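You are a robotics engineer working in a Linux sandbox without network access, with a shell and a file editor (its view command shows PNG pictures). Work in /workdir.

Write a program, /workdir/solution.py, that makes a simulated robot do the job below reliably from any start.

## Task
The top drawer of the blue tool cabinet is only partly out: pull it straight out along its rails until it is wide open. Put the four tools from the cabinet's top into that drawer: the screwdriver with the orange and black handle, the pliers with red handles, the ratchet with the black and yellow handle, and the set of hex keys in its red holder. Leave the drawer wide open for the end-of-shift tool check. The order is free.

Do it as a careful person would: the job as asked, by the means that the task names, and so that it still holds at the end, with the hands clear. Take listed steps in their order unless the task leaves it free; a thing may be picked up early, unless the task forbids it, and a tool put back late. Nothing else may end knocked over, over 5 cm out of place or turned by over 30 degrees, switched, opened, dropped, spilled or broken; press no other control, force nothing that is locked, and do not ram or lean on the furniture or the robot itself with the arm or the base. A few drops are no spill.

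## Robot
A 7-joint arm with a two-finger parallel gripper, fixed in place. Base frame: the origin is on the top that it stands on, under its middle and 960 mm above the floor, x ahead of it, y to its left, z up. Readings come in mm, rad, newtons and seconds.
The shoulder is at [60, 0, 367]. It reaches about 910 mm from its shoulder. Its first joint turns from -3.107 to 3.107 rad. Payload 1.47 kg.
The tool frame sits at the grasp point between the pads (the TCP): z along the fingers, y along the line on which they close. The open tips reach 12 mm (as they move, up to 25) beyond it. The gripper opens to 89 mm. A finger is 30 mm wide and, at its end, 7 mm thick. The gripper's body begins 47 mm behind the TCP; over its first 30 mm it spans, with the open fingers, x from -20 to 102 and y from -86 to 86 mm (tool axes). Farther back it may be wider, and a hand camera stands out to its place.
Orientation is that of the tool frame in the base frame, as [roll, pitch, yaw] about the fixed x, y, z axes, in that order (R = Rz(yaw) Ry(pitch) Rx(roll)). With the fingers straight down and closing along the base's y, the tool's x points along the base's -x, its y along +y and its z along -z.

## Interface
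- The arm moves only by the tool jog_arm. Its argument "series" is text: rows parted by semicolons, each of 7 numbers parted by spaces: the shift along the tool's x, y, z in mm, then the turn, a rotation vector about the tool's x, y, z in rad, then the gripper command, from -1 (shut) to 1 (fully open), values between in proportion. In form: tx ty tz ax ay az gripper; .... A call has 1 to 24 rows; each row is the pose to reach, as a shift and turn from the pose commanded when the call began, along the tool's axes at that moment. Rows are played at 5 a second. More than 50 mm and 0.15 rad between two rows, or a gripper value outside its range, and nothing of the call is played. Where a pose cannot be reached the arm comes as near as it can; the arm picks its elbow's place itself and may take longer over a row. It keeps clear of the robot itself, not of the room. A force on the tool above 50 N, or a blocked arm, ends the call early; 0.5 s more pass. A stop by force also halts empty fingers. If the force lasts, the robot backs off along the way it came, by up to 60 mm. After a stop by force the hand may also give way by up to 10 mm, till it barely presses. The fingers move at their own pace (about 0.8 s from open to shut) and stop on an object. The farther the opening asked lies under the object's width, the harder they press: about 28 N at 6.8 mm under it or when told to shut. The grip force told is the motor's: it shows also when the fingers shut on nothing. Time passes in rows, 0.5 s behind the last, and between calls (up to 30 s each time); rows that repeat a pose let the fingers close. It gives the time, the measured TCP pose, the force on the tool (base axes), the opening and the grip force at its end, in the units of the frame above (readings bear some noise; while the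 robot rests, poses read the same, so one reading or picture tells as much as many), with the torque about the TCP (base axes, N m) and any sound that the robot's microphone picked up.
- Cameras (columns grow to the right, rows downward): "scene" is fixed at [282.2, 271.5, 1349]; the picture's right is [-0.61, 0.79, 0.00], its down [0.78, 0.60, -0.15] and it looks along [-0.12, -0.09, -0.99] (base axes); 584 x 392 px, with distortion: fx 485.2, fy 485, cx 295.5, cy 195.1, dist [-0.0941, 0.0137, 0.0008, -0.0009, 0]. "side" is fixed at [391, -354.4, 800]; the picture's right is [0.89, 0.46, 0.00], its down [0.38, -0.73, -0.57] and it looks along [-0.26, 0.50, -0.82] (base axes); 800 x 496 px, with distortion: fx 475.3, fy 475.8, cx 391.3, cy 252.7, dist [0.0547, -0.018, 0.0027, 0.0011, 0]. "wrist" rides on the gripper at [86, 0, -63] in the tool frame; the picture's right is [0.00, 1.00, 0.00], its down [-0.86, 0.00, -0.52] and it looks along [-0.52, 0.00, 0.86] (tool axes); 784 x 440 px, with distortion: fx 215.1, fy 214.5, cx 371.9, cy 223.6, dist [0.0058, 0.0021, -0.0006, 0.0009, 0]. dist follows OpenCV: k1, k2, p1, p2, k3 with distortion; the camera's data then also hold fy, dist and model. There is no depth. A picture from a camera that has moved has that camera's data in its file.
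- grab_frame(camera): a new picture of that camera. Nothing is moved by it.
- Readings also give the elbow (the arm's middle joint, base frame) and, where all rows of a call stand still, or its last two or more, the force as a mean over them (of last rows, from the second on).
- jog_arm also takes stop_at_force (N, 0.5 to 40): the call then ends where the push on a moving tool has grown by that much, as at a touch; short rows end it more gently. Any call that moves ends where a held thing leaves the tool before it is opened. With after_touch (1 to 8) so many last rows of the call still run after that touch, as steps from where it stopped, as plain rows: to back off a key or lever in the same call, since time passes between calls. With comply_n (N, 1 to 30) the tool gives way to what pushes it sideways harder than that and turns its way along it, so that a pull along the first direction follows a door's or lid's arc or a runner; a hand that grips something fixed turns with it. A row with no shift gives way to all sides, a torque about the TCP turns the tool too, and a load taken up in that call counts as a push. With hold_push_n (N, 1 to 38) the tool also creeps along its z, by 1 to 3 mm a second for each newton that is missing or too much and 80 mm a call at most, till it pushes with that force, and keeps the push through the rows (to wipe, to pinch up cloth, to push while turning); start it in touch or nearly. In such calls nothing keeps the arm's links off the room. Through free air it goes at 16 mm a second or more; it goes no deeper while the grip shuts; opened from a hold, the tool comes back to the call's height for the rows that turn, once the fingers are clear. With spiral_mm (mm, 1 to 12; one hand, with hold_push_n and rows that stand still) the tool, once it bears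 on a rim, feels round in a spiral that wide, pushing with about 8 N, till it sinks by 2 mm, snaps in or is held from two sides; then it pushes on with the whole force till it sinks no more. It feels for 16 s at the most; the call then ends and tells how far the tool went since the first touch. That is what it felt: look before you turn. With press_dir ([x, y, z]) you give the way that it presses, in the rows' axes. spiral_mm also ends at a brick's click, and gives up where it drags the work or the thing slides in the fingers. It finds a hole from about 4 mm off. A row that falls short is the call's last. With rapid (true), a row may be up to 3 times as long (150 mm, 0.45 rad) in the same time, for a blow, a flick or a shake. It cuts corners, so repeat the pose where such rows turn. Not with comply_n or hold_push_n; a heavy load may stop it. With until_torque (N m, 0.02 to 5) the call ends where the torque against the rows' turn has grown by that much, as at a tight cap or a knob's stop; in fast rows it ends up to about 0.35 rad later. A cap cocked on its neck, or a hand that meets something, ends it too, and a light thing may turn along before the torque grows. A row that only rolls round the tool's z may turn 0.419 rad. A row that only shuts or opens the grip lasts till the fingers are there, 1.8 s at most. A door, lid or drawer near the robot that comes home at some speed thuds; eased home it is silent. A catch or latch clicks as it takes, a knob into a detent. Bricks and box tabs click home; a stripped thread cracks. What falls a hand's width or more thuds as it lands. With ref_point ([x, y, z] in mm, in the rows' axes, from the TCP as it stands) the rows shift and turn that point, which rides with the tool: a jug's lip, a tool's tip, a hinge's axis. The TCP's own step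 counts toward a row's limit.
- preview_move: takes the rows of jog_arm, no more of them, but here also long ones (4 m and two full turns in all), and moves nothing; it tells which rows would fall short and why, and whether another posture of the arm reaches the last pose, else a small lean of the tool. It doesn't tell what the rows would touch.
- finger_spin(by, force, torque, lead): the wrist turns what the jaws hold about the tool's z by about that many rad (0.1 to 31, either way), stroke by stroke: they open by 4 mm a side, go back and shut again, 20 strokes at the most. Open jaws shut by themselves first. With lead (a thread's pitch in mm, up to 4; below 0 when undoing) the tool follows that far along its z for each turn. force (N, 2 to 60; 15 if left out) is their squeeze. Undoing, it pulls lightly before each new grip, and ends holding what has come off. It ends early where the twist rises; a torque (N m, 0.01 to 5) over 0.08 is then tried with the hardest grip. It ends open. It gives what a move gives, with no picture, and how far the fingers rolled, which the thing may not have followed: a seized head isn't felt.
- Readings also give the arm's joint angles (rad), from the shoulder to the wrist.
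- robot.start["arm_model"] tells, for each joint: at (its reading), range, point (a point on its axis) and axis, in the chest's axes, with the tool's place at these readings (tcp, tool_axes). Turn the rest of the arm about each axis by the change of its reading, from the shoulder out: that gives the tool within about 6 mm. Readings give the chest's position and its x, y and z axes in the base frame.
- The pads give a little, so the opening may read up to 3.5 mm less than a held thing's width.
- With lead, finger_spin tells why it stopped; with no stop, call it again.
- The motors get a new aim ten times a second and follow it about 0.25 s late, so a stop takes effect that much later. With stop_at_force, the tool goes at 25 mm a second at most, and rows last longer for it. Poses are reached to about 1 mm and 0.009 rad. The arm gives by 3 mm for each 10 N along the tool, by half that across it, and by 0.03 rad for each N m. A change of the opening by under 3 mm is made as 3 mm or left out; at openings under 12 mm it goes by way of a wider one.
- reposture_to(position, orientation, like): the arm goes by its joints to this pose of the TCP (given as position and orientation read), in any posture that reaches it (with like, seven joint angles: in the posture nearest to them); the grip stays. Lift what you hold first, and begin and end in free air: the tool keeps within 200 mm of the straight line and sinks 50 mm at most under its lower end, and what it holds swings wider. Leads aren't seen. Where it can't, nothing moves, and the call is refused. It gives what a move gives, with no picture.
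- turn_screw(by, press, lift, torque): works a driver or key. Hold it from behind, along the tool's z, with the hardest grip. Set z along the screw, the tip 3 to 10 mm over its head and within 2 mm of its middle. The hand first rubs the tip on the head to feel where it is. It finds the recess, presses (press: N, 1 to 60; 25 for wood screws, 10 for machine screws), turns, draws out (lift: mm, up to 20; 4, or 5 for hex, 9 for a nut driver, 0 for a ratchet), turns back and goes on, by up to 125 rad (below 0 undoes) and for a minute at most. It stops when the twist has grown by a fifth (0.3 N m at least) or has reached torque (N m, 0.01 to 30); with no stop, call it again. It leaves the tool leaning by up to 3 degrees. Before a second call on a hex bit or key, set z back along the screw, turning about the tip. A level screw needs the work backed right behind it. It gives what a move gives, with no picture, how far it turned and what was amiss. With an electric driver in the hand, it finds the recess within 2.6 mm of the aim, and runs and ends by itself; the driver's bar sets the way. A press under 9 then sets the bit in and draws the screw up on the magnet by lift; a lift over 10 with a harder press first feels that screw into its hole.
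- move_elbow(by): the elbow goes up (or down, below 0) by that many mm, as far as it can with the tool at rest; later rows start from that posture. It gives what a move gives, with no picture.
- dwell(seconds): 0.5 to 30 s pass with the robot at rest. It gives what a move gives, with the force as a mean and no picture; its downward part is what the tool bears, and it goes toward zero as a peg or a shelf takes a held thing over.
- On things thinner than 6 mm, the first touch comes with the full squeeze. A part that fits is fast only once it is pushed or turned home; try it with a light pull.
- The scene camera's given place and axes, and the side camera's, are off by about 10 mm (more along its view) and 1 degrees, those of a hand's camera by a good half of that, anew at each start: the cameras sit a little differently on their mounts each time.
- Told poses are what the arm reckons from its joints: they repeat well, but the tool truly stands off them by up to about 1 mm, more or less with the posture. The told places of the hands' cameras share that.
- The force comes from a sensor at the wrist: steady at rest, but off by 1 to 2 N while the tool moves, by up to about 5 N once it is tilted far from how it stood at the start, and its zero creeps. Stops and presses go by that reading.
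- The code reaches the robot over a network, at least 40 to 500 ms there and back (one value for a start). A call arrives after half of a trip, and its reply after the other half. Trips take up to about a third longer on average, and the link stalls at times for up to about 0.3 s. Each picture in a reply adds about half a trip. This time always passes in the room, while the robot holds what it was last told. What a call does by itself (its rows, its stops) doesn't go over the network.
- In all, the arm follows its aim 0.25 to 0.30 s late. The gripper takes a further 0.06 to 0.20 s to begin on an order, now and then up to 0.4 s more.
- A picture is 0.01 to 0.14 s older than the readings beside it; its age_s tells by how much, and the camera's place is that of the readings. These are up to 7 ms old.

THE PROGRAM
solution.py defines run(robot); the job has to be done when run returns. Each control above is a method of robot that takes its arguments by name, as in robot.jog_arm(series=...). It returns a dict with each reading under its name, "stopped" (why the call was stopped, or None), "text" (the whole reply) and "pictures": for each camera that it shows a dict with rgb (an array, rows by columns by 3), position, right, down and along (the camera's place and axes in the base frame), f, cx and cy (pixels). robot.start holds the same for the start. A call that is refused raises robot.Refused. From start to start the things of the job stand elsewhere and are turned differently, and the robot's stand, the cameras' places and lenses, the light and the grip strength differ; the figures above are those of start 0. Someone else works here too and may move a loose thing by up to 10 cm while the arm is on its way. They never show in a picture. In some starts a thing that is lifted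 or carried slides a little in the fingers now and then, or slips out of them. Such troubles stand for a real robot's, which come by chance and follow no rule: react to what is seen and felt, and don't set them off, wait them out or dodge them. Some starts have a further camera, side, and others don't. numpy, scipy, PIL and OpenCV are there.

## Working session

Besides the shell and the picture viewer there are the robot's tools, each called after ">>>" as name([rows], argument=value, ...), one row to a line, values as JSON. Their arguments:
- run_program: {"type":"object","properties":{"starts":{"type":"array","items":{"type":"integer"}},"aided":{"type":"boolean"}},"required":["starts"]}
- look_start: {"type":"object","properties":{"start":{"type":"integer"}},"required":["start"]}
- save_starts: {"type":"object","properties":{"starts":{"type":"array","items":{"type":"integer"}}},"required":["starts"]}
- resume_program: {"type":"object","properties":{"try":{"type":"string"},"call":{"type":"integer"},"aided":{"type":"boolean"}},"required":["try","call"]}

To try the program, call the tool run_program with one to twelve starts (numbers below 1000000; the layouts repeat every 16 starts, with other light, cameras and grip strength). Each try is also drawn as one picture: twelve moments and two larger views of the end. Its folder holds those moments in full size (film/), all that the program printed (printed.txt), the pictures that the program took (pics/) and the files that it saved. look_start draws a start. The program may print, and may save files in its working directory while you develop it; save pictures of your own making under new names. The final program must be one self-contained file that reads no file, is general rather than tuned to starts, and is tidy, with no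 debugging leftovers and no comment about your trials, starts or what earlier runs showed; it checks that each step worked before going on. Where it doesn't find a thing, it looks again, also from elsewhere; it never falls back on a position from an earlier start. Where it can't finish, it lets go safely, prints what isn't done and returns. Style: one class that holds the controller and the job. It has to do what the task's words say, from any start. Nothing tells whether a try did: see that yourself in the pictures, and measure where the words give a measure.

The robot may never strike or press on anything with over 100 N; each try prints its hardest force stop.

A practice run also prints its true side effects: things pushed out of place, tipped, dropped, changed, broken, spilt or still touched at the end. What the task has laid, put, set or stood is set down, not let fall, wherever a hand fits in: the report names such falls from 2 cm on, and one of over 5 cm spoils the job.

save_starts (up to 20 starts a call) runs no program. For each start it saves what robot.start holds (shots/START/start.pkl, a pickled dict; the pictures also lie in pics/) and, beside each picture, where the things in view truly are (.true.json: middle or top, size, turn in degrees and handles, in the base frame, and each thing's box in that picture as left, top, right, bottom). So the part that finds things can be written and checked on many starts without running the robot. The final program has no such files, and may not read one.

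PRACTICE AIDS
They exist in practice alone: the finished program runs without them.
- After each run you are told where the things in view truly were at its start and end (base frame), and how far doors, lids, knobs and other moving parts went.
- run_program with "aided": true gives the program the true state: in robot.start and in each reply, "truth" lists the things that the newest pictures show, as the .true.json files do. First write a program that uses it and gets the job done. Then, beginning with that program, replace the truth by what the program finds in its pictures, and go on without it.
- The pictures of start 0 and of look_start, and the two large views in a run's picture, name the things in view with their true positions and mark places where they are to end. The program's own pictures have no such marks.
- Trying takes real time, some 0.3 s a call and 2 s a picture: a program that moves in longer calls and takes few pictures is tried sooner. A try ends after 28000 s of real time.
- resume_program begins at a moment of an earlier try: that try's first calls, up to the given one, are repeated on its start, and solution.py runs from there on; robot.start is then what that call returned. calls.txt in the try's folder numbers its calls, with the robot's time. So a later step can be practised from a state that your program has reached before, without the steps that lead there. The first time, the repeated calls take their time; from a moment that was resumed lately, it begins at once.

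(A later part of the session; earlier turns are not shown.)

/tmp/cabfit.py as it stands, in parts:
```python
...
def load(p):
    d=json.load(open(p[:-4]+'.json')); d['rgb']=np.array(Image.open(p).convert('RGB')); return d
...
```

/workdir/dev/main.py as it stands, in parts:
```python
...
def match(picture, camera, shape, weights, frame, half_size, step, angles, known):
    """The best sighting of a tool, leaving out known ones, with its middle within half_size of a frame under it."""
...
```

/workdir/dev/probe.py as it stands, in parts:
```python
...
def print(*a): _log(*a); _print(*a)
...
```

>>> run_program(starts=[1008,1009,1010,1011,1012,1013,1014,1015,1016,1017,1018,1019])

```text
start 1008: the program ran to its end; ended at 293 s after 153 calls; force stops 0; side effects: none; picture: runs/055_start1008/film.png
truly, at the start (base frame, mm): top tool cabinet drawer middle [200.0, 209.0, -88.0], slid to 130.0 (shut 0.0, open 375.0); cross screwdriver middle [471.0, 94.0, 15.0], turned -112.0 degrees; pliers middle [247.0, 97.0, 8.0], turned -160.0 degrees; ratchet middle [390.0, -120.0, 16.0], turned 129.0 degrees; hex key set middle [259.0, -118.0, 14.0], turned 88.0 degrees
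truly, at the end (base frame, mm): top tool cabinet drawer middle [200.0, 454.0, -88.0], slid to 375.0 (shut 0.0, open 375.0); cross screwdriver middle [334.0, 489.0, -93.0], turned -179.0 degrees; top tool cabinet drawer inside top [200.0, 364.0, -108.0], turned 180.0 degrees; pliers middle [116.0, 426.0, -100.0], turned -179.0 degrees; ratchet middle [115.0, 489.0, -92.0], turned 179.0 degrees; hex key set middle [337.0, 419.0, -94.0], turned 180.0 degrees
truly, parts that move: top tool cabinet drawer slides from 0 (shut) to 375 (open) mm: 130 at the start, 130 to 375 on the way, 375 at the end; second tool cabinet drawer slides from 0 (shut) to 375 (open) mm: 0 at the start, 0 to 0 on the way, 0 at the end
Looking again: a move ended early (out of reach).
All four tools lie in the wide open drawer.

start 1009: the program ran to its end; ended at 278 s after 152 calls; force stops 0; side effects: none; picture: runs/055_start1009/film.png
truly, at the start (base frame, mm): top tool cabinet drawer middle [289.0, 6.0, -88.0], slid to 130.0 (shut 0.0, open 375.0); cross screwdriver middle [402.0, -266.0, 15.0], turned -108.0 degrees; pliers middle [234.0, -340.0, 8.0], turned -74.0 degrees; ratchet middle [179.0, -141.0, 16.0], turned 51.0 degrees; hex key set middle [178.0, -431.0, 14.0], turned -39.0 degrees
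truly, at the end (base frame, mm): top tool cabinet drawer middle [462.0, 180.0, -88.0], slid to 375.0 (shut 0.0, open 375.0); cross screwdriver middle [374.0, 215.0, -93.0], turned -45.0 degrees; top tool cabinet drawer inside top [399.0, 116.0, -108.0], turned 135.0 degrees; pliers middle [525.0, 59.0, -100.0], turned -45.0 degrees; ratchet middle [580.0, 112.0, -92.0], turned 136.0 degrees; hex key set middle [423.0, 267.0, -94.0], turned -44.0 degrees
truly, parts that move: top tool cabinet drawer slides from 0 (shut) to 375 (open) mm: 130 at the start, 130 to 375 on the way, 375 at the end; second tool cabinet drawer slides from 0 (shut) to 375 (open) mm: 0 at the start, 0 to 0 on the way, 0 at the end; third tool cabinet drawer slides from 0 (shut) to 375 (open) mm: 0 at the start, 0 to 0 on the way, 0 at the end; fourth tool cabinet drawer slides from 0 (shut) to 375 (open) mm: 0 at the start, 0 to 0 on the way, 0 at the end
Looking again: a move ended early (stopped in row 7: the held thing left the tool; the commanded pose is now the measured one).
Looking again: a move ended early (stopped in row 4: the held thing left the tool; the commanded pose is now the measured one).
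All four tools lie in the wide open drawer.

start 1010: the program ran to its end; ended at 222 s after 119 calls; force stops 0; side effects: none; picture: runs/055_start1010/film.png
truly, at the start (base frame, mm): top tool cabinet drawer middle [360.0, 77.0, -88.0], slid to 130.0 (shut 0.0, open 375.0); cross screwdriver middle [460.0, -176.0, 15.0], turned 45.0 degrees; pliers middle [236.0, 32.0, 8.0], turned -85.0 degrees; ratchet middle [265.0, -233.0, 16.0], turned 119.0 degrees; hex key set middle [279.0, -399.0, 14.0], turned -2.0 degrees
truly, at the end (base frame, mm): top tool cabinet drawer middle [533.0, 250.0, -88.0], slid to 375.0 (shut 0.0, open 375.0); cross screwdriver middle [652.0, 181.0, -93.0], turned -45.0 degrees; top tool cabinet drawer inside top [469.0, 187.0, -108.0], turned 135.0 degrees; pliers middle [596.0, 128.0, -100.0], turned -44.0 degrees; ratchet middle [494.0, 336.0, -92.0], turned 135.0 degrees; hex key set middle [443.0, 287.0, -94.0], turned -45.0 degrees
truly, parts that move: top tool cabinet drawer slides from 0 (shut) to 375 (open) mm: 130 at the start, 130 to 375 on the way, 375 at the end; fourth tool cabinet drawer slides from 0 (shut) to 375 (open) mm: 0 at the start, 0 to 0 on the way, 0 at the end
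All four tools lie in the wide open drawer.

start 1011: the program ran to its end; ended at 257 s after 120 calls; force stops 0; side effects: none; picture: runs/055_start1011/film.png
truly, at the start (base frame, mm): top tool cabinet drawer middle [200.0, 209.0, -88.0], slid to 130.0 (shut 0.0, open 375.0); cross screwdriver middle [484.0, 53.0, 15.0], turned -97.0 degrees; top tool cabinet drawer inside top [200.0, 119.0, -108.0], turned 180.0 degrees; pliers middle [382.0, 106.0, 8.0], turned -96.0 degrees; ratchet middle [282.0, 33.0, 16.0], turned -90.0 degrees; hex key set middle [448.0, -94.0, 14.0], turned 10.0 degrees
truly, at the end (base frame, mm): top tool cabinet drawer middle [200.0, 454.0, -88.0], slid to 375.0 (shut 0.0, open 375.0); cross screwdriver middle [331.0, 420.0, -93.0], turned -180.0 degrees; top tool cabinet drawer inside top [200.0, 364.0, -108.0], turned 180.0 degrees; pliers middle [335.0, 498.0, -100.0], turned 180.0 degrees; ratchet middle [113.0, 491.0, -92.0], turned 0.0 degrees; hex key set middle [115.0, 420.0, -94.0], turned 0.0 degrees
truly, parts that move: top tool cabinet drawer slides from 0 (shut) to 375 (open) mm: 130 at the start, 130 to 375 on the way, 375 at the end; third tool cabinet drawer slides from 0 (shut) to 375 (open) mm: 0 at the start, 0 to 0 on the way, 0 at the end; fourth tool cabinet drawer slides from 0 (shut) to 375 (open) mm: 0 at the start, 0 to 0 on the way, 0 at the end
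All four tools lie in the wide open drawer.

start 1012: the program ran to its end; ended at 257 s after 122 calls; force stops 0; side effects: none; picture: runs/055_start1012/film.png
truly, at the start (base frame, mm): top tool cabinet drawer middle [360.0, 77.0, -88.0], slid to 130.0 (shut 0.0, open 375.0); cross screwdriver middle [447.0, -202.0, 15.0], turned -136.0 degrees; pliers middle [268.0, 27.0, 8.0], turned -148.0 degrees; ratchet middle [356.0, -122.0, 16.0], turned -176.0 degrees; hex key set middle [150.0, -235.0, 14.0], turned 60.0 degrees
truly, at the end (base frame, mm): top tool cabinet drawer middle [533.0, 250.0, -88.0], slid to 375.0 (shut 0.0, open 375.0); cross screwdriver middle [599.0, 136.0, -93.0], turned 136.0 degrees; top tool cabinet drawer inside top [469.0, 187.0, -108.0], turned 135.0 degrees; pliers middle [654.0, 190.0, -100.0], turned 135.0 degrees; ratchet middle [490.0, 338.0, -92.0], turned 135.0 degrees; hex key set middle [441.0, 287.0, -94.0], turned 136.0 degrees
truly, parts that move: top tool cabinet drawer slides from 0 (shut) to 375 (open) mm: 130 at the start, 130 to 375 on the way, 375 at the end
All four tools lie in the wide open drawer.

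start 1013: the program ran to its end; ended at 349 s after 173 calls; force stops 0; side effects: none; picture: runs/055_start1013/film.png
truly, at the start (base frame, mm): top tool cabinet drawer middle [200.0, 209.0, -88.0], slid to 130.0 (shut 0.0, open 375.0); cross screwdriver middle [453.0, 54.0, 15.0], turned -127.0 degrees; pliers middle [261.0, 80.0, 8.0], turned 40.0 degrees; ratchet middle [400.0, -70.0, 16.0], turned 0.0 degrees; hex key set middle [331.0, -144.0, 14.0], turned 170.0 degrees
truly, at the end (base frame, mm): top tool cabinet drawer middle [200.0, 454.0, -88.0], slid to 375.0 (shut 0.0, open 375.0); cross screwdriver middle [334.0, 489.0, -93.0], turned 179.0 degrees; top tool cabinet drawer inside top [200.0, 364.0, -108.0], turned 180.0 degrees; pliers middle [111.0, 408.0, -100.0], turned -1.0 degrees; ratchet middle [111.0, 487.0, -92.0], turned 0.0 degrees; hex key set middle [336.0, 418.0, -94.0], turned -180.0 degrees
truly, parts that move: top tool cabinet drawer slides from 0 (shut) to 375 (open) mm: 130 at the start, 130 to 375 on the way, 375 at the end
Looking again: a move ended early (stopped in row 4: the held thing left the tool; the commanded pose is now the measured one).
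Looking again: a move ended early (stopped in row 5: the held thing left the tool; the commanded pose is now the measured one).
Looking again: a move ended early (stopped in row 5: the held thing left the tool; the commanded pose is now the measured one).
All four tools lie in the wide open drawer.

start 1014: the program ran to its end; ended at 206 s after 119 calls; force stops 0; side effects: none; picture: runs/055_start1014/film.png
truly, at the start (base frame, mm): top tool cabinet drawer middle [200.0, 159.0, -88.0], slid to 130.0 (shut 0.0, open 375.0); cross screwdriver middle [457.0, -4.0, 15.0], turned 136.0 degrees; pliers middle [207.0, -85.0, 8.0], turned 113.0 degrees; ratchet middle [395.0, -137.0, 16.0], turned -168.0 degrees; hex key set middle [423.0, -262.0, 14.0], turned 171.0 degrees
truly, at the end (base frame, mm): top tool cabinet drawer middle [200.0, 404.0, -88.0], slid to 375.0 (shut 0.0, open 375.0); cross screwdriver middle [333.0, 439.0, -93.0], turned -180.0 degrees; top tool cabinet drawer inside top [200.0, 314.0, -108.0], turned 180.0 degrees; pliers middle [115.0, 377.0, -100.0], turned 177.0 degrees; ratchet middle [334.0, 369.0, -92.0], turned -180.0 degrees; hex key set middle [116.0, 438.0, -94.0], turned 180.0 degrees
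truly, parts that move: top tool cabinet drawer slides from 0 (shut) to 375 (open) mm: 130 at the start, 130 to 375 on the way, 375 at the end; second tool cabinet drawer slides from 0 (shut) to 375 (open) mm: 0 at the start, 0 to 0 on the way, 0 at the end
All four tools lie in the wide open drawer.

start 1015: the program ran to its end; ended at 518 s after 259 calls; force stops 0; side effects: none; picture: runs/055_start1015/film.png
truly, at the start (base frame, mm): top tool cabinet drawer middle [360.0, 77.0, -88.0], slid to 130.0 (shut 0.0, open 375.0); cross screwdriver middle [472.0, -191.0, 15.0], turned 41.0 degrees; pliers middle [207.0, -36.0, 8.0], turned 127.0 degrees; ratchet middle [362.0, -196.0, 16.0], turned 49.0 degrees; hex key set middle [133.0, -229.0, 14.0], turned -128.0 degrees
truly, at the end (base frame, mm): top tool cabinet drawer middle [533.0, 250.0, -88.0], slid to 375.0 (shut 0.0, open 375.0); cross screwdriver middle [649.0, 183.0, -93.0], turned -45.0 degrees; top tool cabinet drawer inside top [469.0, 187.0, -108.0], turned 135.0 degrees; pliers middle [417.0, 257.0, -100.0], turned 134.0 degrees; ratchet middle [600.0, 135.0, -92.0], turned -45.0 degrees; hex key set middle [495.0, 337.0, -94.0], turned -45.0 degrees
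truly, parts that move: top tool cabinet drawer slides from 0 (shut) to 375 (open) mm: 130 at the start, 130 to 375 on the way, 375 at the end; second tool cabinet drawer slides from 0 (shut) to 375 (open) mm: 0 at the start, 0 to 0 on the way, 0 at the end; third tool cabinet drawer slides from 0 (shut) to 375 (open) mm: 0 at the start, 0 to 0 on the way, 0 at the end; fourth tool cabinet drawer slides from 0 (shut) to 375 (open) mm: 0 at the start, 0 to 0 on the way, 0 at the end
Looking again: a move ended early (stopped in row 4: the held thing left the tool; the commanded pose is now the measured one).
Looking again: a move ended early (stopped in row 13: the held thing left the tool; the commanded pose is now the measured one).
Looking again: the grip on the pliers had the wrong width.
Looking again: the grip on the pliers had the wrong width.
All four tools lie in the wide open drawer.

start 1016: the program ran to its end; ended at 410 s after 220 calls; force stops 0; side effects: none; picture: runs/055_start1016/film.png
truly, at the start (base frame, mm): top tool cabinet drawer middle [200.0, 209.0, -88.0], slid to 130.0 (shut 0.0, open 375.0); cross screwdriver middle [450.0, 100.0, 15.0], turned 90.0 degrees; pliers middle [331.0, 16.0, 8.0], turned -179.0 degrees; ratchet middle [510.0, -69.0, 16.0], turned 91.0 degrees; hex key set middle [199.0, -74.0, 14.0], turned 51.0 degrees
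truly, at the end (base frame, mm): top tool cabinet drawer middle [200.0, 454.0, -88.0], slid to 375.0 (shut 0.0, open 375.0); cross screwdriver middle [337.0, 352.0, -93.0], turned 1.0 degrees; top tool cabinet drawer inside top [200.0, 364.0, -108.0], turned -180.0 degrees; pliers middle [115.0, 497.0, -100.0], turned -180.0 degrees; ratchet middle [336.0, 489.0, -92.0], turned -180.0 degrees; hex key set middle [114.0, 420.0, -94.0], turned 0.0 degrees
truly, parts that move: top tool cabinet drawer slides from 0 (shut) to 375 (open) mm: 130 at the start, 130 to 375 on the way, 375 at the end; second tool cabinet drawer slides from 0 (shut) to 375 (open) mm: 0 at the start, 0 to 0 on the way, 0 at the end; third tool cabinet drawer slides from 0 (shut) to 375 (open) mm: 0 at the start, 0 to 0 on the way, 0 at the end; fourth tool cabinet drawer slides from 0 (shut) to 375 (open) mm: 0 at the start, 0 to 0 on the way, 0 at the end
Looking again: a move ended early (stopped in row 12: the held thing left the tool; the commanded pose is now the measured one).
Looking again: a move ended early (stopped in row 5: the held thing left the tool; the commanded pose is now the measured one).
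Looking again: a move ended early (stopped in row 4: the held thing left the tool; the commanded pose is now the measured one).
All four tools lie in the wide open drawer.

start 1017: the program ran to its end; ended at 384 s after 198 calls; force stops 0; side effects: none; picture: runs/055_start1017/film.png
truly, at the start (base frame, mm): top tool cabinet drawer middle [218.0, -64.0, -88.0], slid to 130.0 (shut 0.0, open 375.0); cross screwdriver middle [275.0, -350.0, 15.0], turned 98.0 degrees; top tool cabinet drawer inside top [155.0, -128.0, -108.0], turned 135.0 degrees; pliers middle [25.0, -267.0, 8.0], turned -152.0 degrees; ratchet middle [141.0, -394.0, 16.0], turned 140.0 degrees; hex key set middle [123.0, -541.0, 14.0], turned -66.0 degrees
truly, at the end (base frame, mm): top tool cabinet drawer middle [392.0, 109.0, -88.0], slid to 375.0 (shut 0.0, open 375.0); cross screwdriver middle [307.0, 147.0, -100.0], turned 134.0 degrees; top tool cabinet drawer inside top [328.0, 45.0, -108.0], turned 135.0 degrees; pliers middle [507.0, 33.0, -100.0], turned -46.0 degrees; ratchet middle [355.0, 198.0, -92.0], turned 134.0 degrees; hex key set middle [465.0, -12.0, -94.0], turned -45.0 degrees
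truly, parts that move: top tool cabinet drawer slides from 0 (shut) to 375 (open) mm: 130 at the start, 130 to 375 on the way, 375 at the end; third tool cabinet drawer slides from 0 (shut) to 375 (open) mm: 0 at the start, 0 to 0 on the way, 0 at the end; fourth tool cabinet drawer slides from 0 (shut) to 375 (open) mm: 0 at the start, 0 to 0 on the way, 0 at the end
Looking again: a move ended early (stopped in row 16: the held thing left the tool; the commanded pose is now the measured one).
Looking again: a move ended early (stopped in row 4: the held thing left the tool; the commanded pose is now the measured one).
Looking again: the hex keys no longer lay where last seen.
Looking again: a move ended early (stopped in row 1: the held thing left the tool; the commanded pose is now the measured one).
All four tools lie in the wide open drawer.

start 1018: the program ran to its end; ended at 297 s after 153 calls; force stops 0; side effects: none; picture: runs/055_start1018/film.png
truly, at the start (base frame, mm): top tool cabinet drawer middle [200.0, 209.0, -88.0], slid to 130.0 (shut 0.0, open 375.0); cross screwdriver middle [464.0, -15.0, 15.0], turned 69.0 degrees; pliers middle [213.0, 114.0, 8.0], turned -34.0 degrees; ratchet middle [290.0, -73.0, 16.0], turned 8.0 degrees; hex key set middle [269.0, -164.0, 14.0], turned 140.0 degrees
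truly, at the end (base frame, mm): top tool cabinet drawer middle [200.0, 454.0, -88.0], slid to 375.0 (shut 0.0, open 375.0); cross screwdriver middle [341.0, 488.0, -93.0], turned -1.0 degrees; top tool cabinet drawer inside top [200.0, 364.0, -108.0], turned 180.0 degrees; pliers middle [121.0, 428.0, -100.0], turned -179.0 degrees; ratchet middle [337.0, 417.0, -92.0], turned -1.0 degrees; hex key set middle [122.0, 490.0, -94.0], turned 180.0 degrees
truly, parts that move: top tool cabinet drawer slides from 0 (shut) to 375 (open) mm: 130 at the start, 130 to 375 on the way, 375 at the end; second tool cabinet drawer slides from 0 (shut) to 375 (open) mm: 0 at the start, 0 to 0 on the way, 0 at the end; third tool cabinet drawer slides from 0 (shut) to 375 (open) mm: 0 at the start, 0 to 0 on the way, 0 at the end; fourth tool cabinet drawer slides from 0 (shut) to 375 (open) mm: 0 at the start, 0 to 0 on the way, 0 at the end
Looking again: the pliers no longer lay where last seen.
All four tools lie in the wide open drawer.

start 1019: the program ran to its end; ended at 290 s after 174 calls; force stops 0; side effects: none; picture: runs/055_start1019/film.png
truly, at the start (base frame, mm): top tool cabinet drawer middle [324.0, 42.0, -88.0], slid to 130.0 (shut 0.0, open 375.0); cross screwdriver middle [424.0, -212.0, 15.0], turned 45.0 degrees; pliers middle [230.0, 29.0, 8.0], turned 134.0 degrees; ratchet middle [200.0, -206.0, 16.0], turned -29.0 degrees; hex key set middle [172.0, -370.0, 14.0], turned 87.0 degrees
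truly, at the end (base frame, mm): top tool cabinet drawer middle [498.0, 215.0, -88.0], slid to 375.0 (shut 0.0, open 375.0); cross screwdriver middle [568.0, 94.0, -93.0], turned -46.0 degrees; top tool cabinet drawer inside top [434.0, 151.0, -108.0], turned 135.0 degrees; pliers middle [623.0, 151.0, -100.0], turned 134.0 degrees; ratchet middle [410.0, 254.0, -92.0], turned -45.0 degrees; hex key set middle [464.0, 300.0, -94.0], turned 135.0 degrees
truly, parts that move: top tool cabinet drawer slides from 0 (shut) to 375 (open) mm: 130 at the start, 130 to 375 on the way, 375 at the end
Looking again: a move ended early (stopped in row 4: the held thing left the tool; the commanded pose is now the measured one).
Looking again: a move ended early (stopped in row 6: the held thing left the tool; the commanded pose is now the measured one).
All four tools lie in the wide open drawer.
```

```bash
cd /workdir; python3 - <<'EOF'
import json,glob
for r in ('055_start1008','055_start1015'):
    print(r)
    calls=[l.split() for l in open(f'runs/{r}/calls.txt')]
    print(' '.join(f"{c[0]}:{c[3][:4]}@{c[1]}" for c in calls if c[3]!='jog_arm'))
    print([ (p.split('/')[-1][:3], [round(v) for v in json.load(open(p))['position']]) for p in sorted(glob.glob(f'runs/{r}/pics/*wrist.json'))])
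EOF
```

```text
055_start1008
1:grab@0.1 2:grab@0.3 3:grab@0.5 5:repo@6.7 6:grab@6.9 8:grab@10.1 10:grab@13.3 11:prev@13.8 27:grab@46.3 29:grab@49.5 30:prev@55.4 32:grab@58.2 33:prev@59.0 37:grab@63.8 39:prev@65.5 47:grab@80.8 50:grab@86.2 51:prev@91.7 53:grab@93.4 54:prev@94.2 58:grab@99.6 60:prev@102.1 64:dwel@110.4 70:move@119.3 71:repo@123.6 73:repo@129.3 74:grab@129.4 76:grab@138.6 78:grab@144.1 79:prev@147.6 81:grab@152.0 82:prev@152.6 86:grab@158.3 88:prev@160.7 96:grab@175.8 99:grab@182.7 101:grab@188.7 103:grab@195.2 104:prev@200.3 106:repo@205.2 107:grab@205.3 108:prev@206.0 112:grab@211.1 114:prev@212.9 123:grab@230.1 126:repo@240.4 127:grab@240.5 129:grab@246.1 131:grab@251.9 132:prev@256.6 134:grab@258.0 135:prev@258.8 139:grab@263.9 141:prev@266.2 148:grab@276.9 151:grab@287.9 153:grab@293.4
[('000', [299, 153, 278]), ('002', [299, 153, 278]), ('007', [425, 86, 283]), ('009', [504, 1, 283]), ('012', [425, -85, 284]), ('034', [404, 401, 193]), ('036', [501, -4, 282]), ('040', [516, 215, 189]), ('046', [520, 212, 89]), ('059', [462, 488, 112]), ('063', [502, -4, 282]), ('067', [384, 144, 186]), ('073', [328, 119, 88]), ('093', [500, -3, 284]), ('096', [445, 143, 263]), ('098', [406, 402, 194]), ('102', [286, -227, 190]), ('108', [252, -201, 88]), ('120', [419, 418, 109]), ('123', [502, -2, 284]), ('126', [445, 142, 263]), ('128', [404, 402, 193]), ('133', [418, -159, 186]), ('139', [418, -159, 90]), ('151', [163, 488, 112]), ('156', [502, -2, 282]), ('158', [445, 143, 263]), ('161', [405, 402, 195]), ('164', [421, 351, 123]), ('169', [420, 350, -22]), ('179', [199, 418, 109]), ('183', [405, 403, 193]), ('185', [404, 402, 193])]
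055_start1015
1:grab@0.2 2:grab@0.5 3:grab@0.8 6:repo@10.3 7:grab@10.5 9:grab@13.9 11:grab@17.3 12:prev@18.0 28:grab@53.8 30:grab@57.2 32:repo@62.6 33:grab@62.8 34:prev@67.7 36:grab@71.8 37:prev@72.6 41:grab@77.9 43:prev@80.0 51:grab@96.5 54:repo@103.3 55:grab@103.5 56:prev@109.1 58:grab@112.7 59:prev@113.5 63:grab@119.0 65:prev@120.9 73:grab@137.5 76:repo@146.7 77:grab@146.9 78:prev@151.2 80:grab@153.1 81:prev@154.2 85:grab@159.7 87:prev@163.5 95:grab@175.8 96:prev@180.0 98:repo@185.0 99:grab@185.2 100:prev@186.0 104:grab@191.3 106:prev@194.0 108:dwel@197.4 112:repo@205.3 113:grab@205.5 114:prev@209.6 116:grab@211.3 117:prev@212.1 121:grab@217.3 123:prev@219.7 127:dwel@228.3 132:grab@235.2 134:grab@247.1 136:grab@253.8 137:prev@258.0 139:grab@262.1 140:prev@263.0 144:grab@268.2 146:prev@271.0 155:grab@291.0 158:grab@299.2 160:repo@307.4 161:grab@307.6 163:grab@314.6 164:prev@320.7 166:grab@322.4 167:prev@323.3 172:dwel@332.2 177:grab@340.1 179:grab@346.7 181:grab@352.1 182:prev@357.8 184:grab@362.7 185:prev@363.8 190:dwel@373.0 195:repo@384.2 196:grab@384.4 198:grab@390.0 200:grab@395.6 201:prev@401.7 203:grab@406.6 204:prev@407.4 209:prev@417.2 217:repo@432.9 218:grab@433.1 220:grab@441.0 222:grab@448.3 223:prev@454.9 225:grab@456.9 226:prev@457.9 231:prev@465.4 238:grab@476.4 241:grab@486.8 243:grab@493.8 244:prev@494.1 259:grab@517.6
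[('000', [276, 159, 375]), ('002', [276, 159, 376]), ('008', [425, -164, 282]), ('011', [421, -284, 284]), ('013', [303, -286, 283]), ('035', [641, 68, 192]), ('038', [668, 173, 184]), ('042', [425, -285, 283]), ('046', [506, -164, 189]), ('052', [505, -162, 89]), ('065', [682, 153, 111]), ('070', [424, -287, 282]), ('075', [442, -100, 188]), ('081', [443, -100, 89]), ('094', [690, 47, 110]), ('099', [425, -286, 284]), ('102', [375, -170, 160]), ('108', [272, -122, 61]), ('120', [425, -286, 282]), ('125', [88, -324, 188]), ('130', [80, -297, 88]), ('141', [425, -287, 282]), ('144', [353, -189, 187]), ('150', [330, -177, 86]), ('162', [488, -142, 264]), ('165', [231, -372, 263]), ('167', [639, 70, 190]), ('171', [85, -323, 190]), ('176', [74, -289, 88]), ('189', [555, 277, 110]), ('192', [489, -143, 265]), ('196', [231, -369, 264]), ('198', [640, 68, 193]), ('201', [591, -23, 124]), ('214', [228, -369, 263]), ('216', [454, -130, 202]), ('218', [639, 70, 193]), ('222', [544, 84, 123]), ('235', [423, -287, 282]), ('237', [489, -142, 264]), ('239', [640, 69, 191]), ('243', [545, 83, 122]), ('259', [490, -142, 263]), ('261', [230, -371, 263]), ('264', [640, 71, 192]), ('267', [509, -16, 122]), ('281', [456, 177, 109]), ('284', [639, 69, 193]), ('286', [639, 70, 194]), ('303', [639, 70, 194])]
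```

View /workdir/runs/055_start1008/film.png

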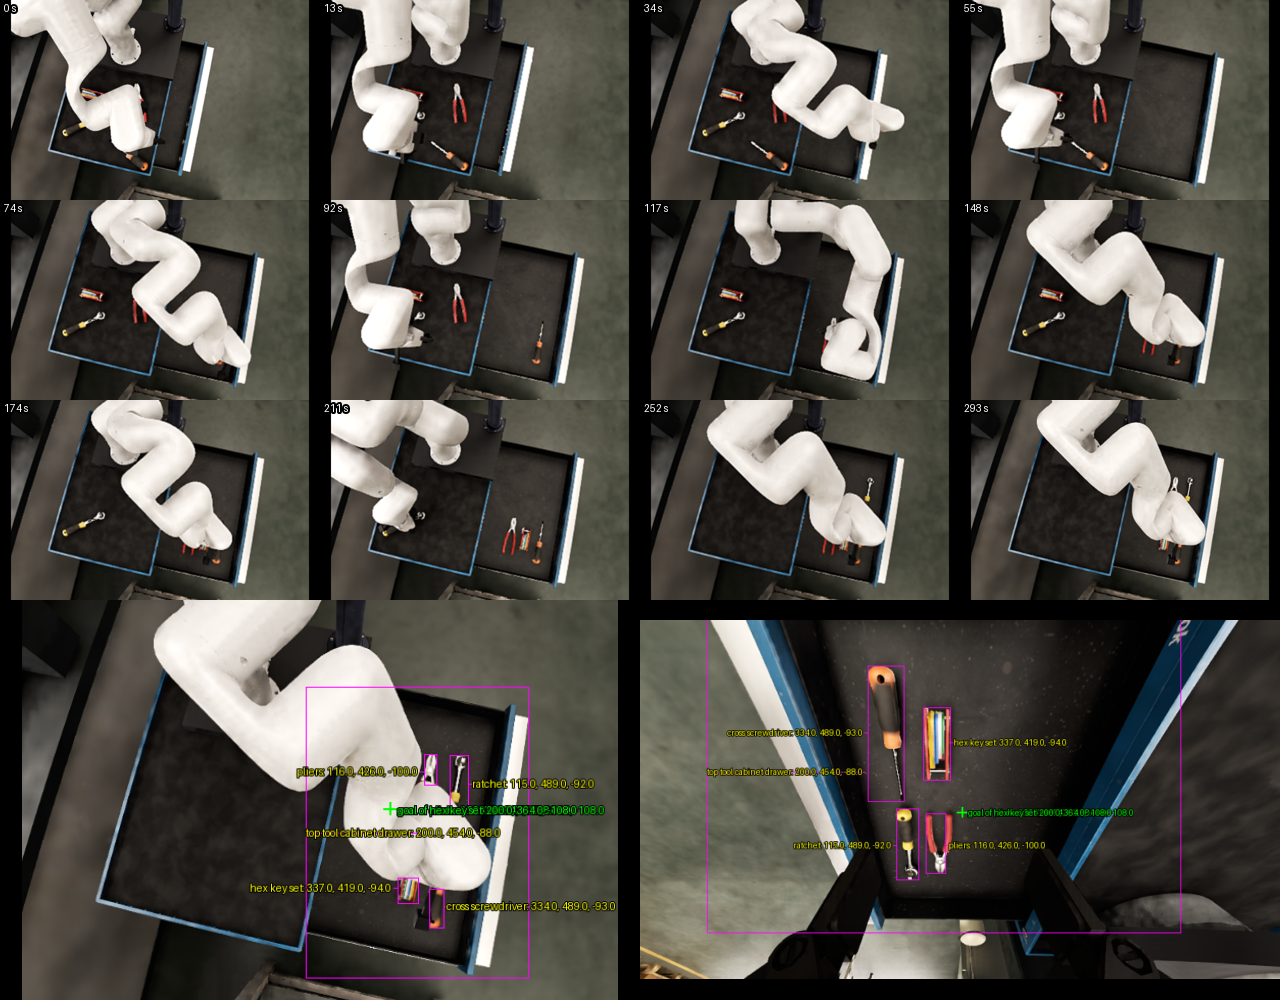

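```bash
cd /workdir; cat > /tmp/t_1008.py <<'EOF'

def run(robot):
    np.set_printoptions(suppress=True, linewidth=200)
    print(np.round(robot.start["position"]), np.round(robot.start["orientation"], 2), np.round(robot.start["joint angles"], 2), np.round(robot.start["elbow"]), robot.start["text"].split("\n")[-1])
EOF
cat dev/main.py /tmp/t_1008.py > solution.py
```

```text
(no output)
```

>>> resume_program(try="055_start1008", call=59)

```text
start 1008: the program ran to its end; ended at 102 s after 0 calls; force stops 0; side effects: pliers is still touched; pliers/arm is still touched; picture: runs/056_start1008/film.png
truly, at the start (base frame, mm): top tool cabinet drawer middle [200.0, 209.0, -88.0], slid to 130.0 (shut 0.0, open 375.0); cross screwdriver middle [471.0, 94.0, 15.0], turned -112.0 degrees; pliers middle [247.0, 97.0, 8.0], turned -160.0 degrees; ratchet middle [390.0, -120.0, 16.0], turned 129.0 degrees; hex key set middle [259.0, -118.0, 14.0], turned 88.0 degrees
truly, at the end (base frame, mm): top tool cabinet drawer middle [200.0, 454.0, -88.0], slid to 375.0 (shut 0.0, open 375.0); cross screwdriver middle [334.0, 489.0, -93.0], turned -179.0 degrees; top tool cabinet drawer inside top [200.0, 364.0, -108.0], turned 180.0 degrees; pliers middle [247.0, 97.0, 8.0], turned -160.0 degrees; ratchet middle [390.0, -120.0, 16.0], turned 129.0 degrees; hex key set middle [259.0, -118.0, 14.0], turned 88.0 degrees
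truly, parts that move: top tool cabinet drawer slides from 0 (shut) to 375 (open) mm: 130 at the start, 130 to 375 on the way, 375 at the end
[248.  89.  25.] [3.12 0.   0.35] [ 0.17  0.4  -0.01  2.75 -2.12  0.02  1.92] [220.  26. 616.] chest axes: [[1.0, 0.0, 0.0], [0.0, 1.0, 0.0], [0.0, 0.0, 1.0]]
```

>>> resume_program(try="055_start1008", call=62)

```text
start 1008: the program ran to its end; ended at 105 s after 0 calls; force stops 0; side effects: pliers is still touched; pliers/arm is still touched; picture: runs/057_start1008/film.png
truly, at the start (base frame, mm): top tool cabinet drawer middle [200.0, 209.0, -88.0], slid to 130.0 (shut 0.0, open 375.0); cross screwdriver middle [471.0, 94.0, 15.0], turned -112.0 degrees; pliers middle [247.0, 97.0, 8.0], turned -160.0 degrees; ratchet middle [390.0, -120.0, 16.0], turned 129.0 degrees; hex key set middle [259.0, -118.0, 14.0], turned 88.0 degrees
truly, at the end (base frame, mm): top tool cabinet drawer middle [200.0, 454.0, -88.0], slid to 375.0 (shut 0.0, open 375.0); cross screwdriver middle [334.0, 489.0, -93.0], turned -179.0 degrees; top tool cabinet drawer inside top [200.0, 364.0, -108.0], turned 180.0 degrees; pliers middle [335.0, 170.0, 52.0], turned 179.0 degrees; ratchet middle [390.0, -120.0, 16.0], turned 129.0 degrees; hex key set middle [259.0, -118.0, 14.0], turned 88.0 degrees
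truly, parts that move: top tool cabinet drawer slides from 0 (shut) to 375 (open) mm: 130 at the start, 130 to 375 on the way, 375 at the end
[334. 162.  70.] [ 3.12  0.   -0.  ] [ 1.34  0.77 -1.03  2.36 -2.   -0.69  2.57] [155. 207. 559.] chest axes: [[1.0, 0.0001, 0.0], [-0.0001, 1.0, 0.0], [0.0, 0.0, 1.0]]
```

>>> resume_program(try="055_start1008", call=63)

```text
start 1008: the program ran to its end; ended at 109 s after 0 calls; force stops 0; side effects: pliers is still touched; pliers/arm is still touched; picture: runs/058_start1008/film.png
truly, at the start (base frame, mm): top tool cabinet drawer middle [200.0, 209.0, -88.0], slid to 130.0 (shut 0.0, open 375.0); cross screwdriver middle [471.0, 94.0, 15.0], turned -112.0 degrees; pliers middle [247.0, 97.0, 8.0], turned -160.0 degrees; ratchet middle [390.0, -120.0, 16.0], turned 129.0 degrees; hex key set middle [259.0, -118.0, 14.0], turned 88.0 degrees
truly, at the end (base frame, mm): top tool cabinet drawer middle [200.0, 454.0, -88.0], slid to 375.0 (shut 0.0, open 375.0); cross screwdriver middle [334.0, 489.0, -93.0], turned -179.0 degrees; pliers middle [335.0, 358.0, -54.0], turned -179.0 degrees; ratchet middle [390.0, -120.0, 16.0], turned 129.0 degrees; hex key set middle [259.0, -118.0, 14.0], turned 88.0 degrees; second tool cabinet drawer middle [200.0, 79.0, -181.0], slid to 0.0 (shut 0.0, open 375.0)
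truly, parts that move: top tool cabinet drawer slides from 0 (shut) to 375 (open) mm: 130 at the start, 130 to 375 on the way, 375 at the end; second tool cabinet drawer slides from 0 (shut) to 375 (open) mm: 0 at the start, 0 to 0 on the way, 0 at the end
[334. 350. -37.] [ 3.13 -0.    0.01] [ 1.66  1.62 -1.22  1.7  -1.48 -1.22  3.06] [ 85. 295. 334.] chest axes: [[1.0, 0.0001, 0.0], [-0.0001, 1.0, 0.0], [0.0, 0.0, 1.0]]
```

```bash
cd /workdir; cat > /tmp/wr.py <<'EOF'
import re,glob,numpy as np
rows=[]
for f in sorted(glob.glob('runs/0[23]*/log.txt')):
    if int(f[5:8])<28: continue
    L=open(f).read().split('\n'); g=None
    P=[]
    for i,l in enumerate(L):
        m=re.match(r'\s+(\d+) (jog_|repo|move) t\d+ \[(.*?)\] q \[(.*?)\].* w ([\d.]+)',l)
        if m: P.append((i,np.array(m[3].split(),float),np.array(m[4].split(),float),float(m[5]),'mean' in l))
    for j,(i,p,q,w,mean) in enumerate(P):
        if mean and 15<p[2]<40 and j>3 and P[j-1][3]>w+5 and w>5:
            back=P[j-2][1]; d=(back-p)/np.linalg.norm(back-p); wr=p+300*d
            r=np.hypot(p[0]-60,p[1]); rw=np.hypot(wr[0]-60,wr[1])
            if r<330: rows.append((rw,r,f[5:-8],P[j-3][2][[2,4,5]],q[[2,4,5]],[tuple(P[k][2][[4,5]].tolist()) for k in range(j+1,min(j+4,len(P)))]))
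for r in sorted(rows,key=lambda r:r[0]): print(f"{r[0]:.0f} {r[1]:.0f}",*r[2:])
EOF
python3 /tmp/wr.py | head -60
```

```text
203 209 033_start13 [-0.1 -0.   0.4] [ 0.4  0.5 -0.3] [(0.3, 0.0), (-0.4, 0.1), (-0.4, 0.2)]
205 210 030_start16 [0.2 0.1 0.4] [ 0.   0.1 -0.3] [(0.1, -0.0), (0.2, 0.2), (0.3, 0.2)]
206 220 028_start0 [-0.1 -0.   0.3] [ 0.1  0.1 -0.3] [(0.1, -0.3), (0.1, -0.0), (-0.0, 0.3)]
208 213 035_start21 [-0.2 -0.1  0.4] [-0.1 -0.1 -0.3] [(-0.2, -0.0), (0.0, 0.2), (0.0, 0.4)]
209 212 029_start0 [0.2 0.1 0.4] [-0.1 -0.1 -0.3] [(-0.1, 0.0), (0.1, 0.1), (0.0, 0.3)]
210 210 031_start16 [-0.  -0.   0.4] [ 0.   0.  -0.3] [(0.0, -0.0), (0.1, 0.2), (0.1, 0.4)]
210 189 030_start19 [0.1 0.3 0.5] [ 0.5  1.8 -0. ] [(1.7, -0.0), (1.0, 0.1), (1.0, 0.1)]
210 213 032_start5 [0.4 0.2 0.4] [ 0.1  0.1 -0.3] [(0.0, -0.0), (0.1, 0.2), (0.2, 0.4)]
210 198 033_start10 [ 0.1 -0.   0.4] [-0.4 -0.6 -0.2] [(-0.6, -0.2), (-0.8, -0.1), (-0.8, -0.1)]
211 186 032_start2 [-0.2 -0.4  0.5] [-0.8 -0.8 -0.2] [(-1.0, 0.2), (-0.3, 0.1), (-0.1, 0.4)]
211 211 033_start10 [-0.1 -0.1  0.4] [-0.  -0.  -0.3] [(-0.0, 0.0), (-0.2, 0.2), (-0.0, 0.1)]
212 184 032_start1 [0.1 0.  0.5] [-0.1 -0.2 -0.1] [(0.2, 0.2), (-0.7, 0.3), (-0.7, 0.6)]
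212 213 037_start100 [0.2 0.1 0.4] [ 0.1  0.1 -0.3] [(0.1, 0.0), (0.4, 0.3), (0.4, 0.6)]
215 222 033_start19 [0.2 0.1 0.4] [-0.2 -0.2 -0.2] [(-0.2, 0.0), (-0.5, 0.3), (-0.5, 0.4)]
216 174 035_start15 [ 0.2 -0.4  0.6] [ 0.1 -1.5  0.3] [(-1.5, 0.3), (-1.4, 0.3), (-1.4, 0.3)]
217 211 035_start20 [0.1 0.  0.4] [-0.1 -0.1 -0.3] [(-0.1, -0.0), (0.3, 0.2), (0.2, 0.6)]
217 211 033_start16 [0.2 0.1 0.4] [-0.  -0.  -0.3] [(0.0, -0.0), (0.2, 0.2), (0.1, 0.3)]
217 157 029_start3 [0.2 0.5 0.8] [0.4 1.4 0.1] [(1.3, 0.2), (0.7, 0.3), (0.7, 0.3)]
217 232 033_start8 [-0.2 -0.1  0.4] [ 0.1  0.2 -0.2] [(0.1, 0.0), (0.3, 0.2), (0.5, 0.1)]
218 211 032_start4 [0.1 0.1 0.4] [ 0.1  0.1 -0.3] [(0.1, -0.0), (0.4, 0.3), (0.4, 0.6)]
218 174 033_start15 [ 0.4 -0.4  0.6] [ 0.3 -1.5  0.4] [(-1.5, 0.4), (-1.4, 0.3), (-1.5, 0.3)]
218 154 033_start8 [-0.1 -0.6  0.7] [-0.2 -1.3  0.3] [(-1.3, 0.4), (-0.8, 0.5), (-0.8, 0.5)]
220 220 028_start0 [-0.  -0.   0.4] [ 0.1  0.1 -0.3] [(0.1, 0.0), (0.4, 0.2), (0.6, 0.1)]
223 223 035_start3 [-0.1 -0.1  0.4] [ 0.   0.  -0.2] [(0.1, 0.0), (-0.4, 0.2), (-0.5, 0.4)]
224 154 037_start103 [0.  0.2 0.7] [0.2 0.7 0.2] [(0.7, 0.2), (0.4, 0.4), (0.4, 0.4)]
226 226 033_start10 [-0.4 -0.2  0.4] [ 0.4  0.7 -0.3] [(0.7, -0.2), (1.0, -0.2), (1.0, -0.2)]
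226 217 029_start0 [-0.1 -0.   0.4] [-0.2 -0.2 -0.3] [(-0.2, 0.0), (-0.4, 0.2), (-0.4, 0.1)]
226 221 028_start0 [0.1 0.1 0.4] [ 0.1  0.1 -0.2] [(0.1, -0.2), (-0.1, -0.0), (-0.1, -0.1)]
231 239 037_start103 [0.3 0.2 0.4] [-0.2 -0.4 -0.2] [(-0.3, 0.0), (-0.7, 0.3), (-0.8, 0.6)]
231 239 032_start7 [0.3 0.2 0.4] [-0.2 -0.3 -0.2] [(-0.2, 0.0), (-0.6, 0.3), (-0.7, 0.4)]
231 231 030_start19 [-0.  -0.   0.4] [ 0.   0.1 -0.2] [(0.1, 0.0), (-0.1, 0.2), (-0.0, 0.1)]
233 219 033_start14 [-0.  -0.   0.4] [ 0.   0.  -0.2] [(0.0, -0.2), (-0.2, -0.1), (-0.2, -0.1)]
234 229 033_start10 [-0.   0.   0.4] [ 0.   0.1 -0.2] [(0.1, 0.0), (-0.1, 0.2), (-0.0, 0.2)]
235 229 033_start16 [-0.1 -0.   0.4] [ 0.   0.1 -0.2] [(0.1, 0.0), (-0.4, 0.2), (-0.4, 0.2)]
235 229 028_start0 [-0.1 -0.   0.4] [ 0.   0.  -0.2] [(0.0, 0.0), (-0.5, 0.2), (-0.5, 0.5)]
237 151 032_start7 [0.1 0.2 0.7] [0.2 0.6 0.2] [(0.6, 0.2), (0.3, 0.4), (0.3, 0.4)]
241 166 032_start11 [0.2 0.2 0.6] [0.3 1.1 0.2] [(0.7, 0.4), (0.3, 0.6), (0.3, 0.6)]
242 242 037_start103 [0.1 0.  0.4] [-0.  -0.1 -0.2] [(-0.1, 0.0), (-0.2, 0.2), (-0.2, 0.3)]
243 240 032_start7 [0.3 0.2 0.4] [-0.2 -0.5 -0.2] [(-0.4, 0.0), (-0.4, 0.3), (-0.5, 0.2)]
249 253 037_start100 [-0.2 -0.1  0.4] [ 0.1  0.2 -0.2] [(0.2, 0.1), (-0.2, 0.2), (-0.2, 0.3)]
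249 249 035_start15 [-0.4 -0.2  0.4] [ 0.3  0.6 -0.2] [(0.4, 0.1), (0.8, 0.4), (1.0, 0.4)]
250 243 029_start3 [0.2 0.1 0.4] [-0.1 -0.3 -0.2] [(-0.2, 0.1), (-0.5, 0.3), (-0.6, 0.3)]
251 251 033_start15 [-0.3 -0.1  0.4] [ 0.2  0.3 -0.2] [(0.3, 0.1), (-0.0, 0.3), (0.1, 0.3)]
251 239 033_start12 [0.1 0.1 0.4] [-0.1 -0.1 -0.2] [(-0.1, 0.0), (0.0, 0.2), (0.0, 0.3)]
252 134 030_start19 [-0.   0.4  1. ] [0.1 0.7 0.4] [(0.7, 0.4), (0.4, 0.6), (0.4, 0.6)]
252 251 032_start4 [-0.2 -0.1  0.4] [ 0.1  0.2 -0.2] [(0.2, 0.1), (-0.2, 0.2), (-0.2, 0.2)]
256 250 035_start15 [-0.2 -0.1  0.4] [ 0.1  0.3 -0.2] [(0.3, 0.1), (0.3, 0.1), (-0.3, 0.3)]
256 248 035_start20 [-0.2 -0.1  0.4] [ 0.1  0.2 -0.2] [(0.2, 0.1), (-0.2, 0.2), (-0.2, 0.2)]
257 252 032_start2 [-0.3 -0.1  0.4] [ 0.2  0.4 -0.2] [(0.3, 0.1), (0.0, 0.2), (0.1, 0.2)]
259 259 031_start16 [-0.3 -0.1  0.4] [ 0.1  0.4 -0.1] [(0.3, 0.1), (-0.2, 0.2), (-0.0, 0.1)]
266 261 033_start14 [0.1 0.1 0.4] [-0.1 -0.2 -0.1] [(-0.1, 0.1), (-0.0, 0.1), (-0.0, 0.1)]
267 222 031_start16 [-0.1  0.1  0.7] [0.1 0.4 0. ] [(0.4, 0.1), (0.4, 0.2), (0.4, 0.1)]
270 276 033_start14 [-0.4 -0.2  0.4] [ 0.1  0.5 -0.1] [(0.4, 0.1), (0.4, 0.1), (0.7, 0.1)]
272 272 035_start21 [-0.4 -0.2  0.4] [ 0.2  0.6 -0.1] [(0.4, 0.1), (0.3, 0.2), (0.4, 0.1)]
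273 278 033_start10 [-0.2 -0.1  0.4] [ 0.1  0.2 -0.1] [(0.2, 0.1), (0.1, 0.2), (0.1, 0.3)]
275 282 033_start14 [-0.2 -0.1  0.4] [ 0.1  0.2 -0.1] [(0.2, 0.1), (-0.3, 0.2), (-0.4, 0.1)]
275 276 032_start9 [0.2 0.1 0.4] [-0.1 -0.2 -0.1] [(-0.1, 0.1), (-0.6, 0.2), (-1.0, 0.2)]
277 270 033_start8 [-0.1 -0.   0.4] [ 0.   0.1 -0.1] [(0.1, 0.1), (0.1, 0.2), (0.1, 0.3)]
281 288 035_start20 [-0.   0.   0.4] [ 0.  -0.  -0.1] [(-0.0, 0.1), (0.1, 0.2), (0.2, 0.3)]
282 275 033_start16 [0.1 0.  0.4] [-0.  -0.1 -0.1] [(-0.1, 0.1), (-0.2, 0.1), (-0.1, 0.1)]
```

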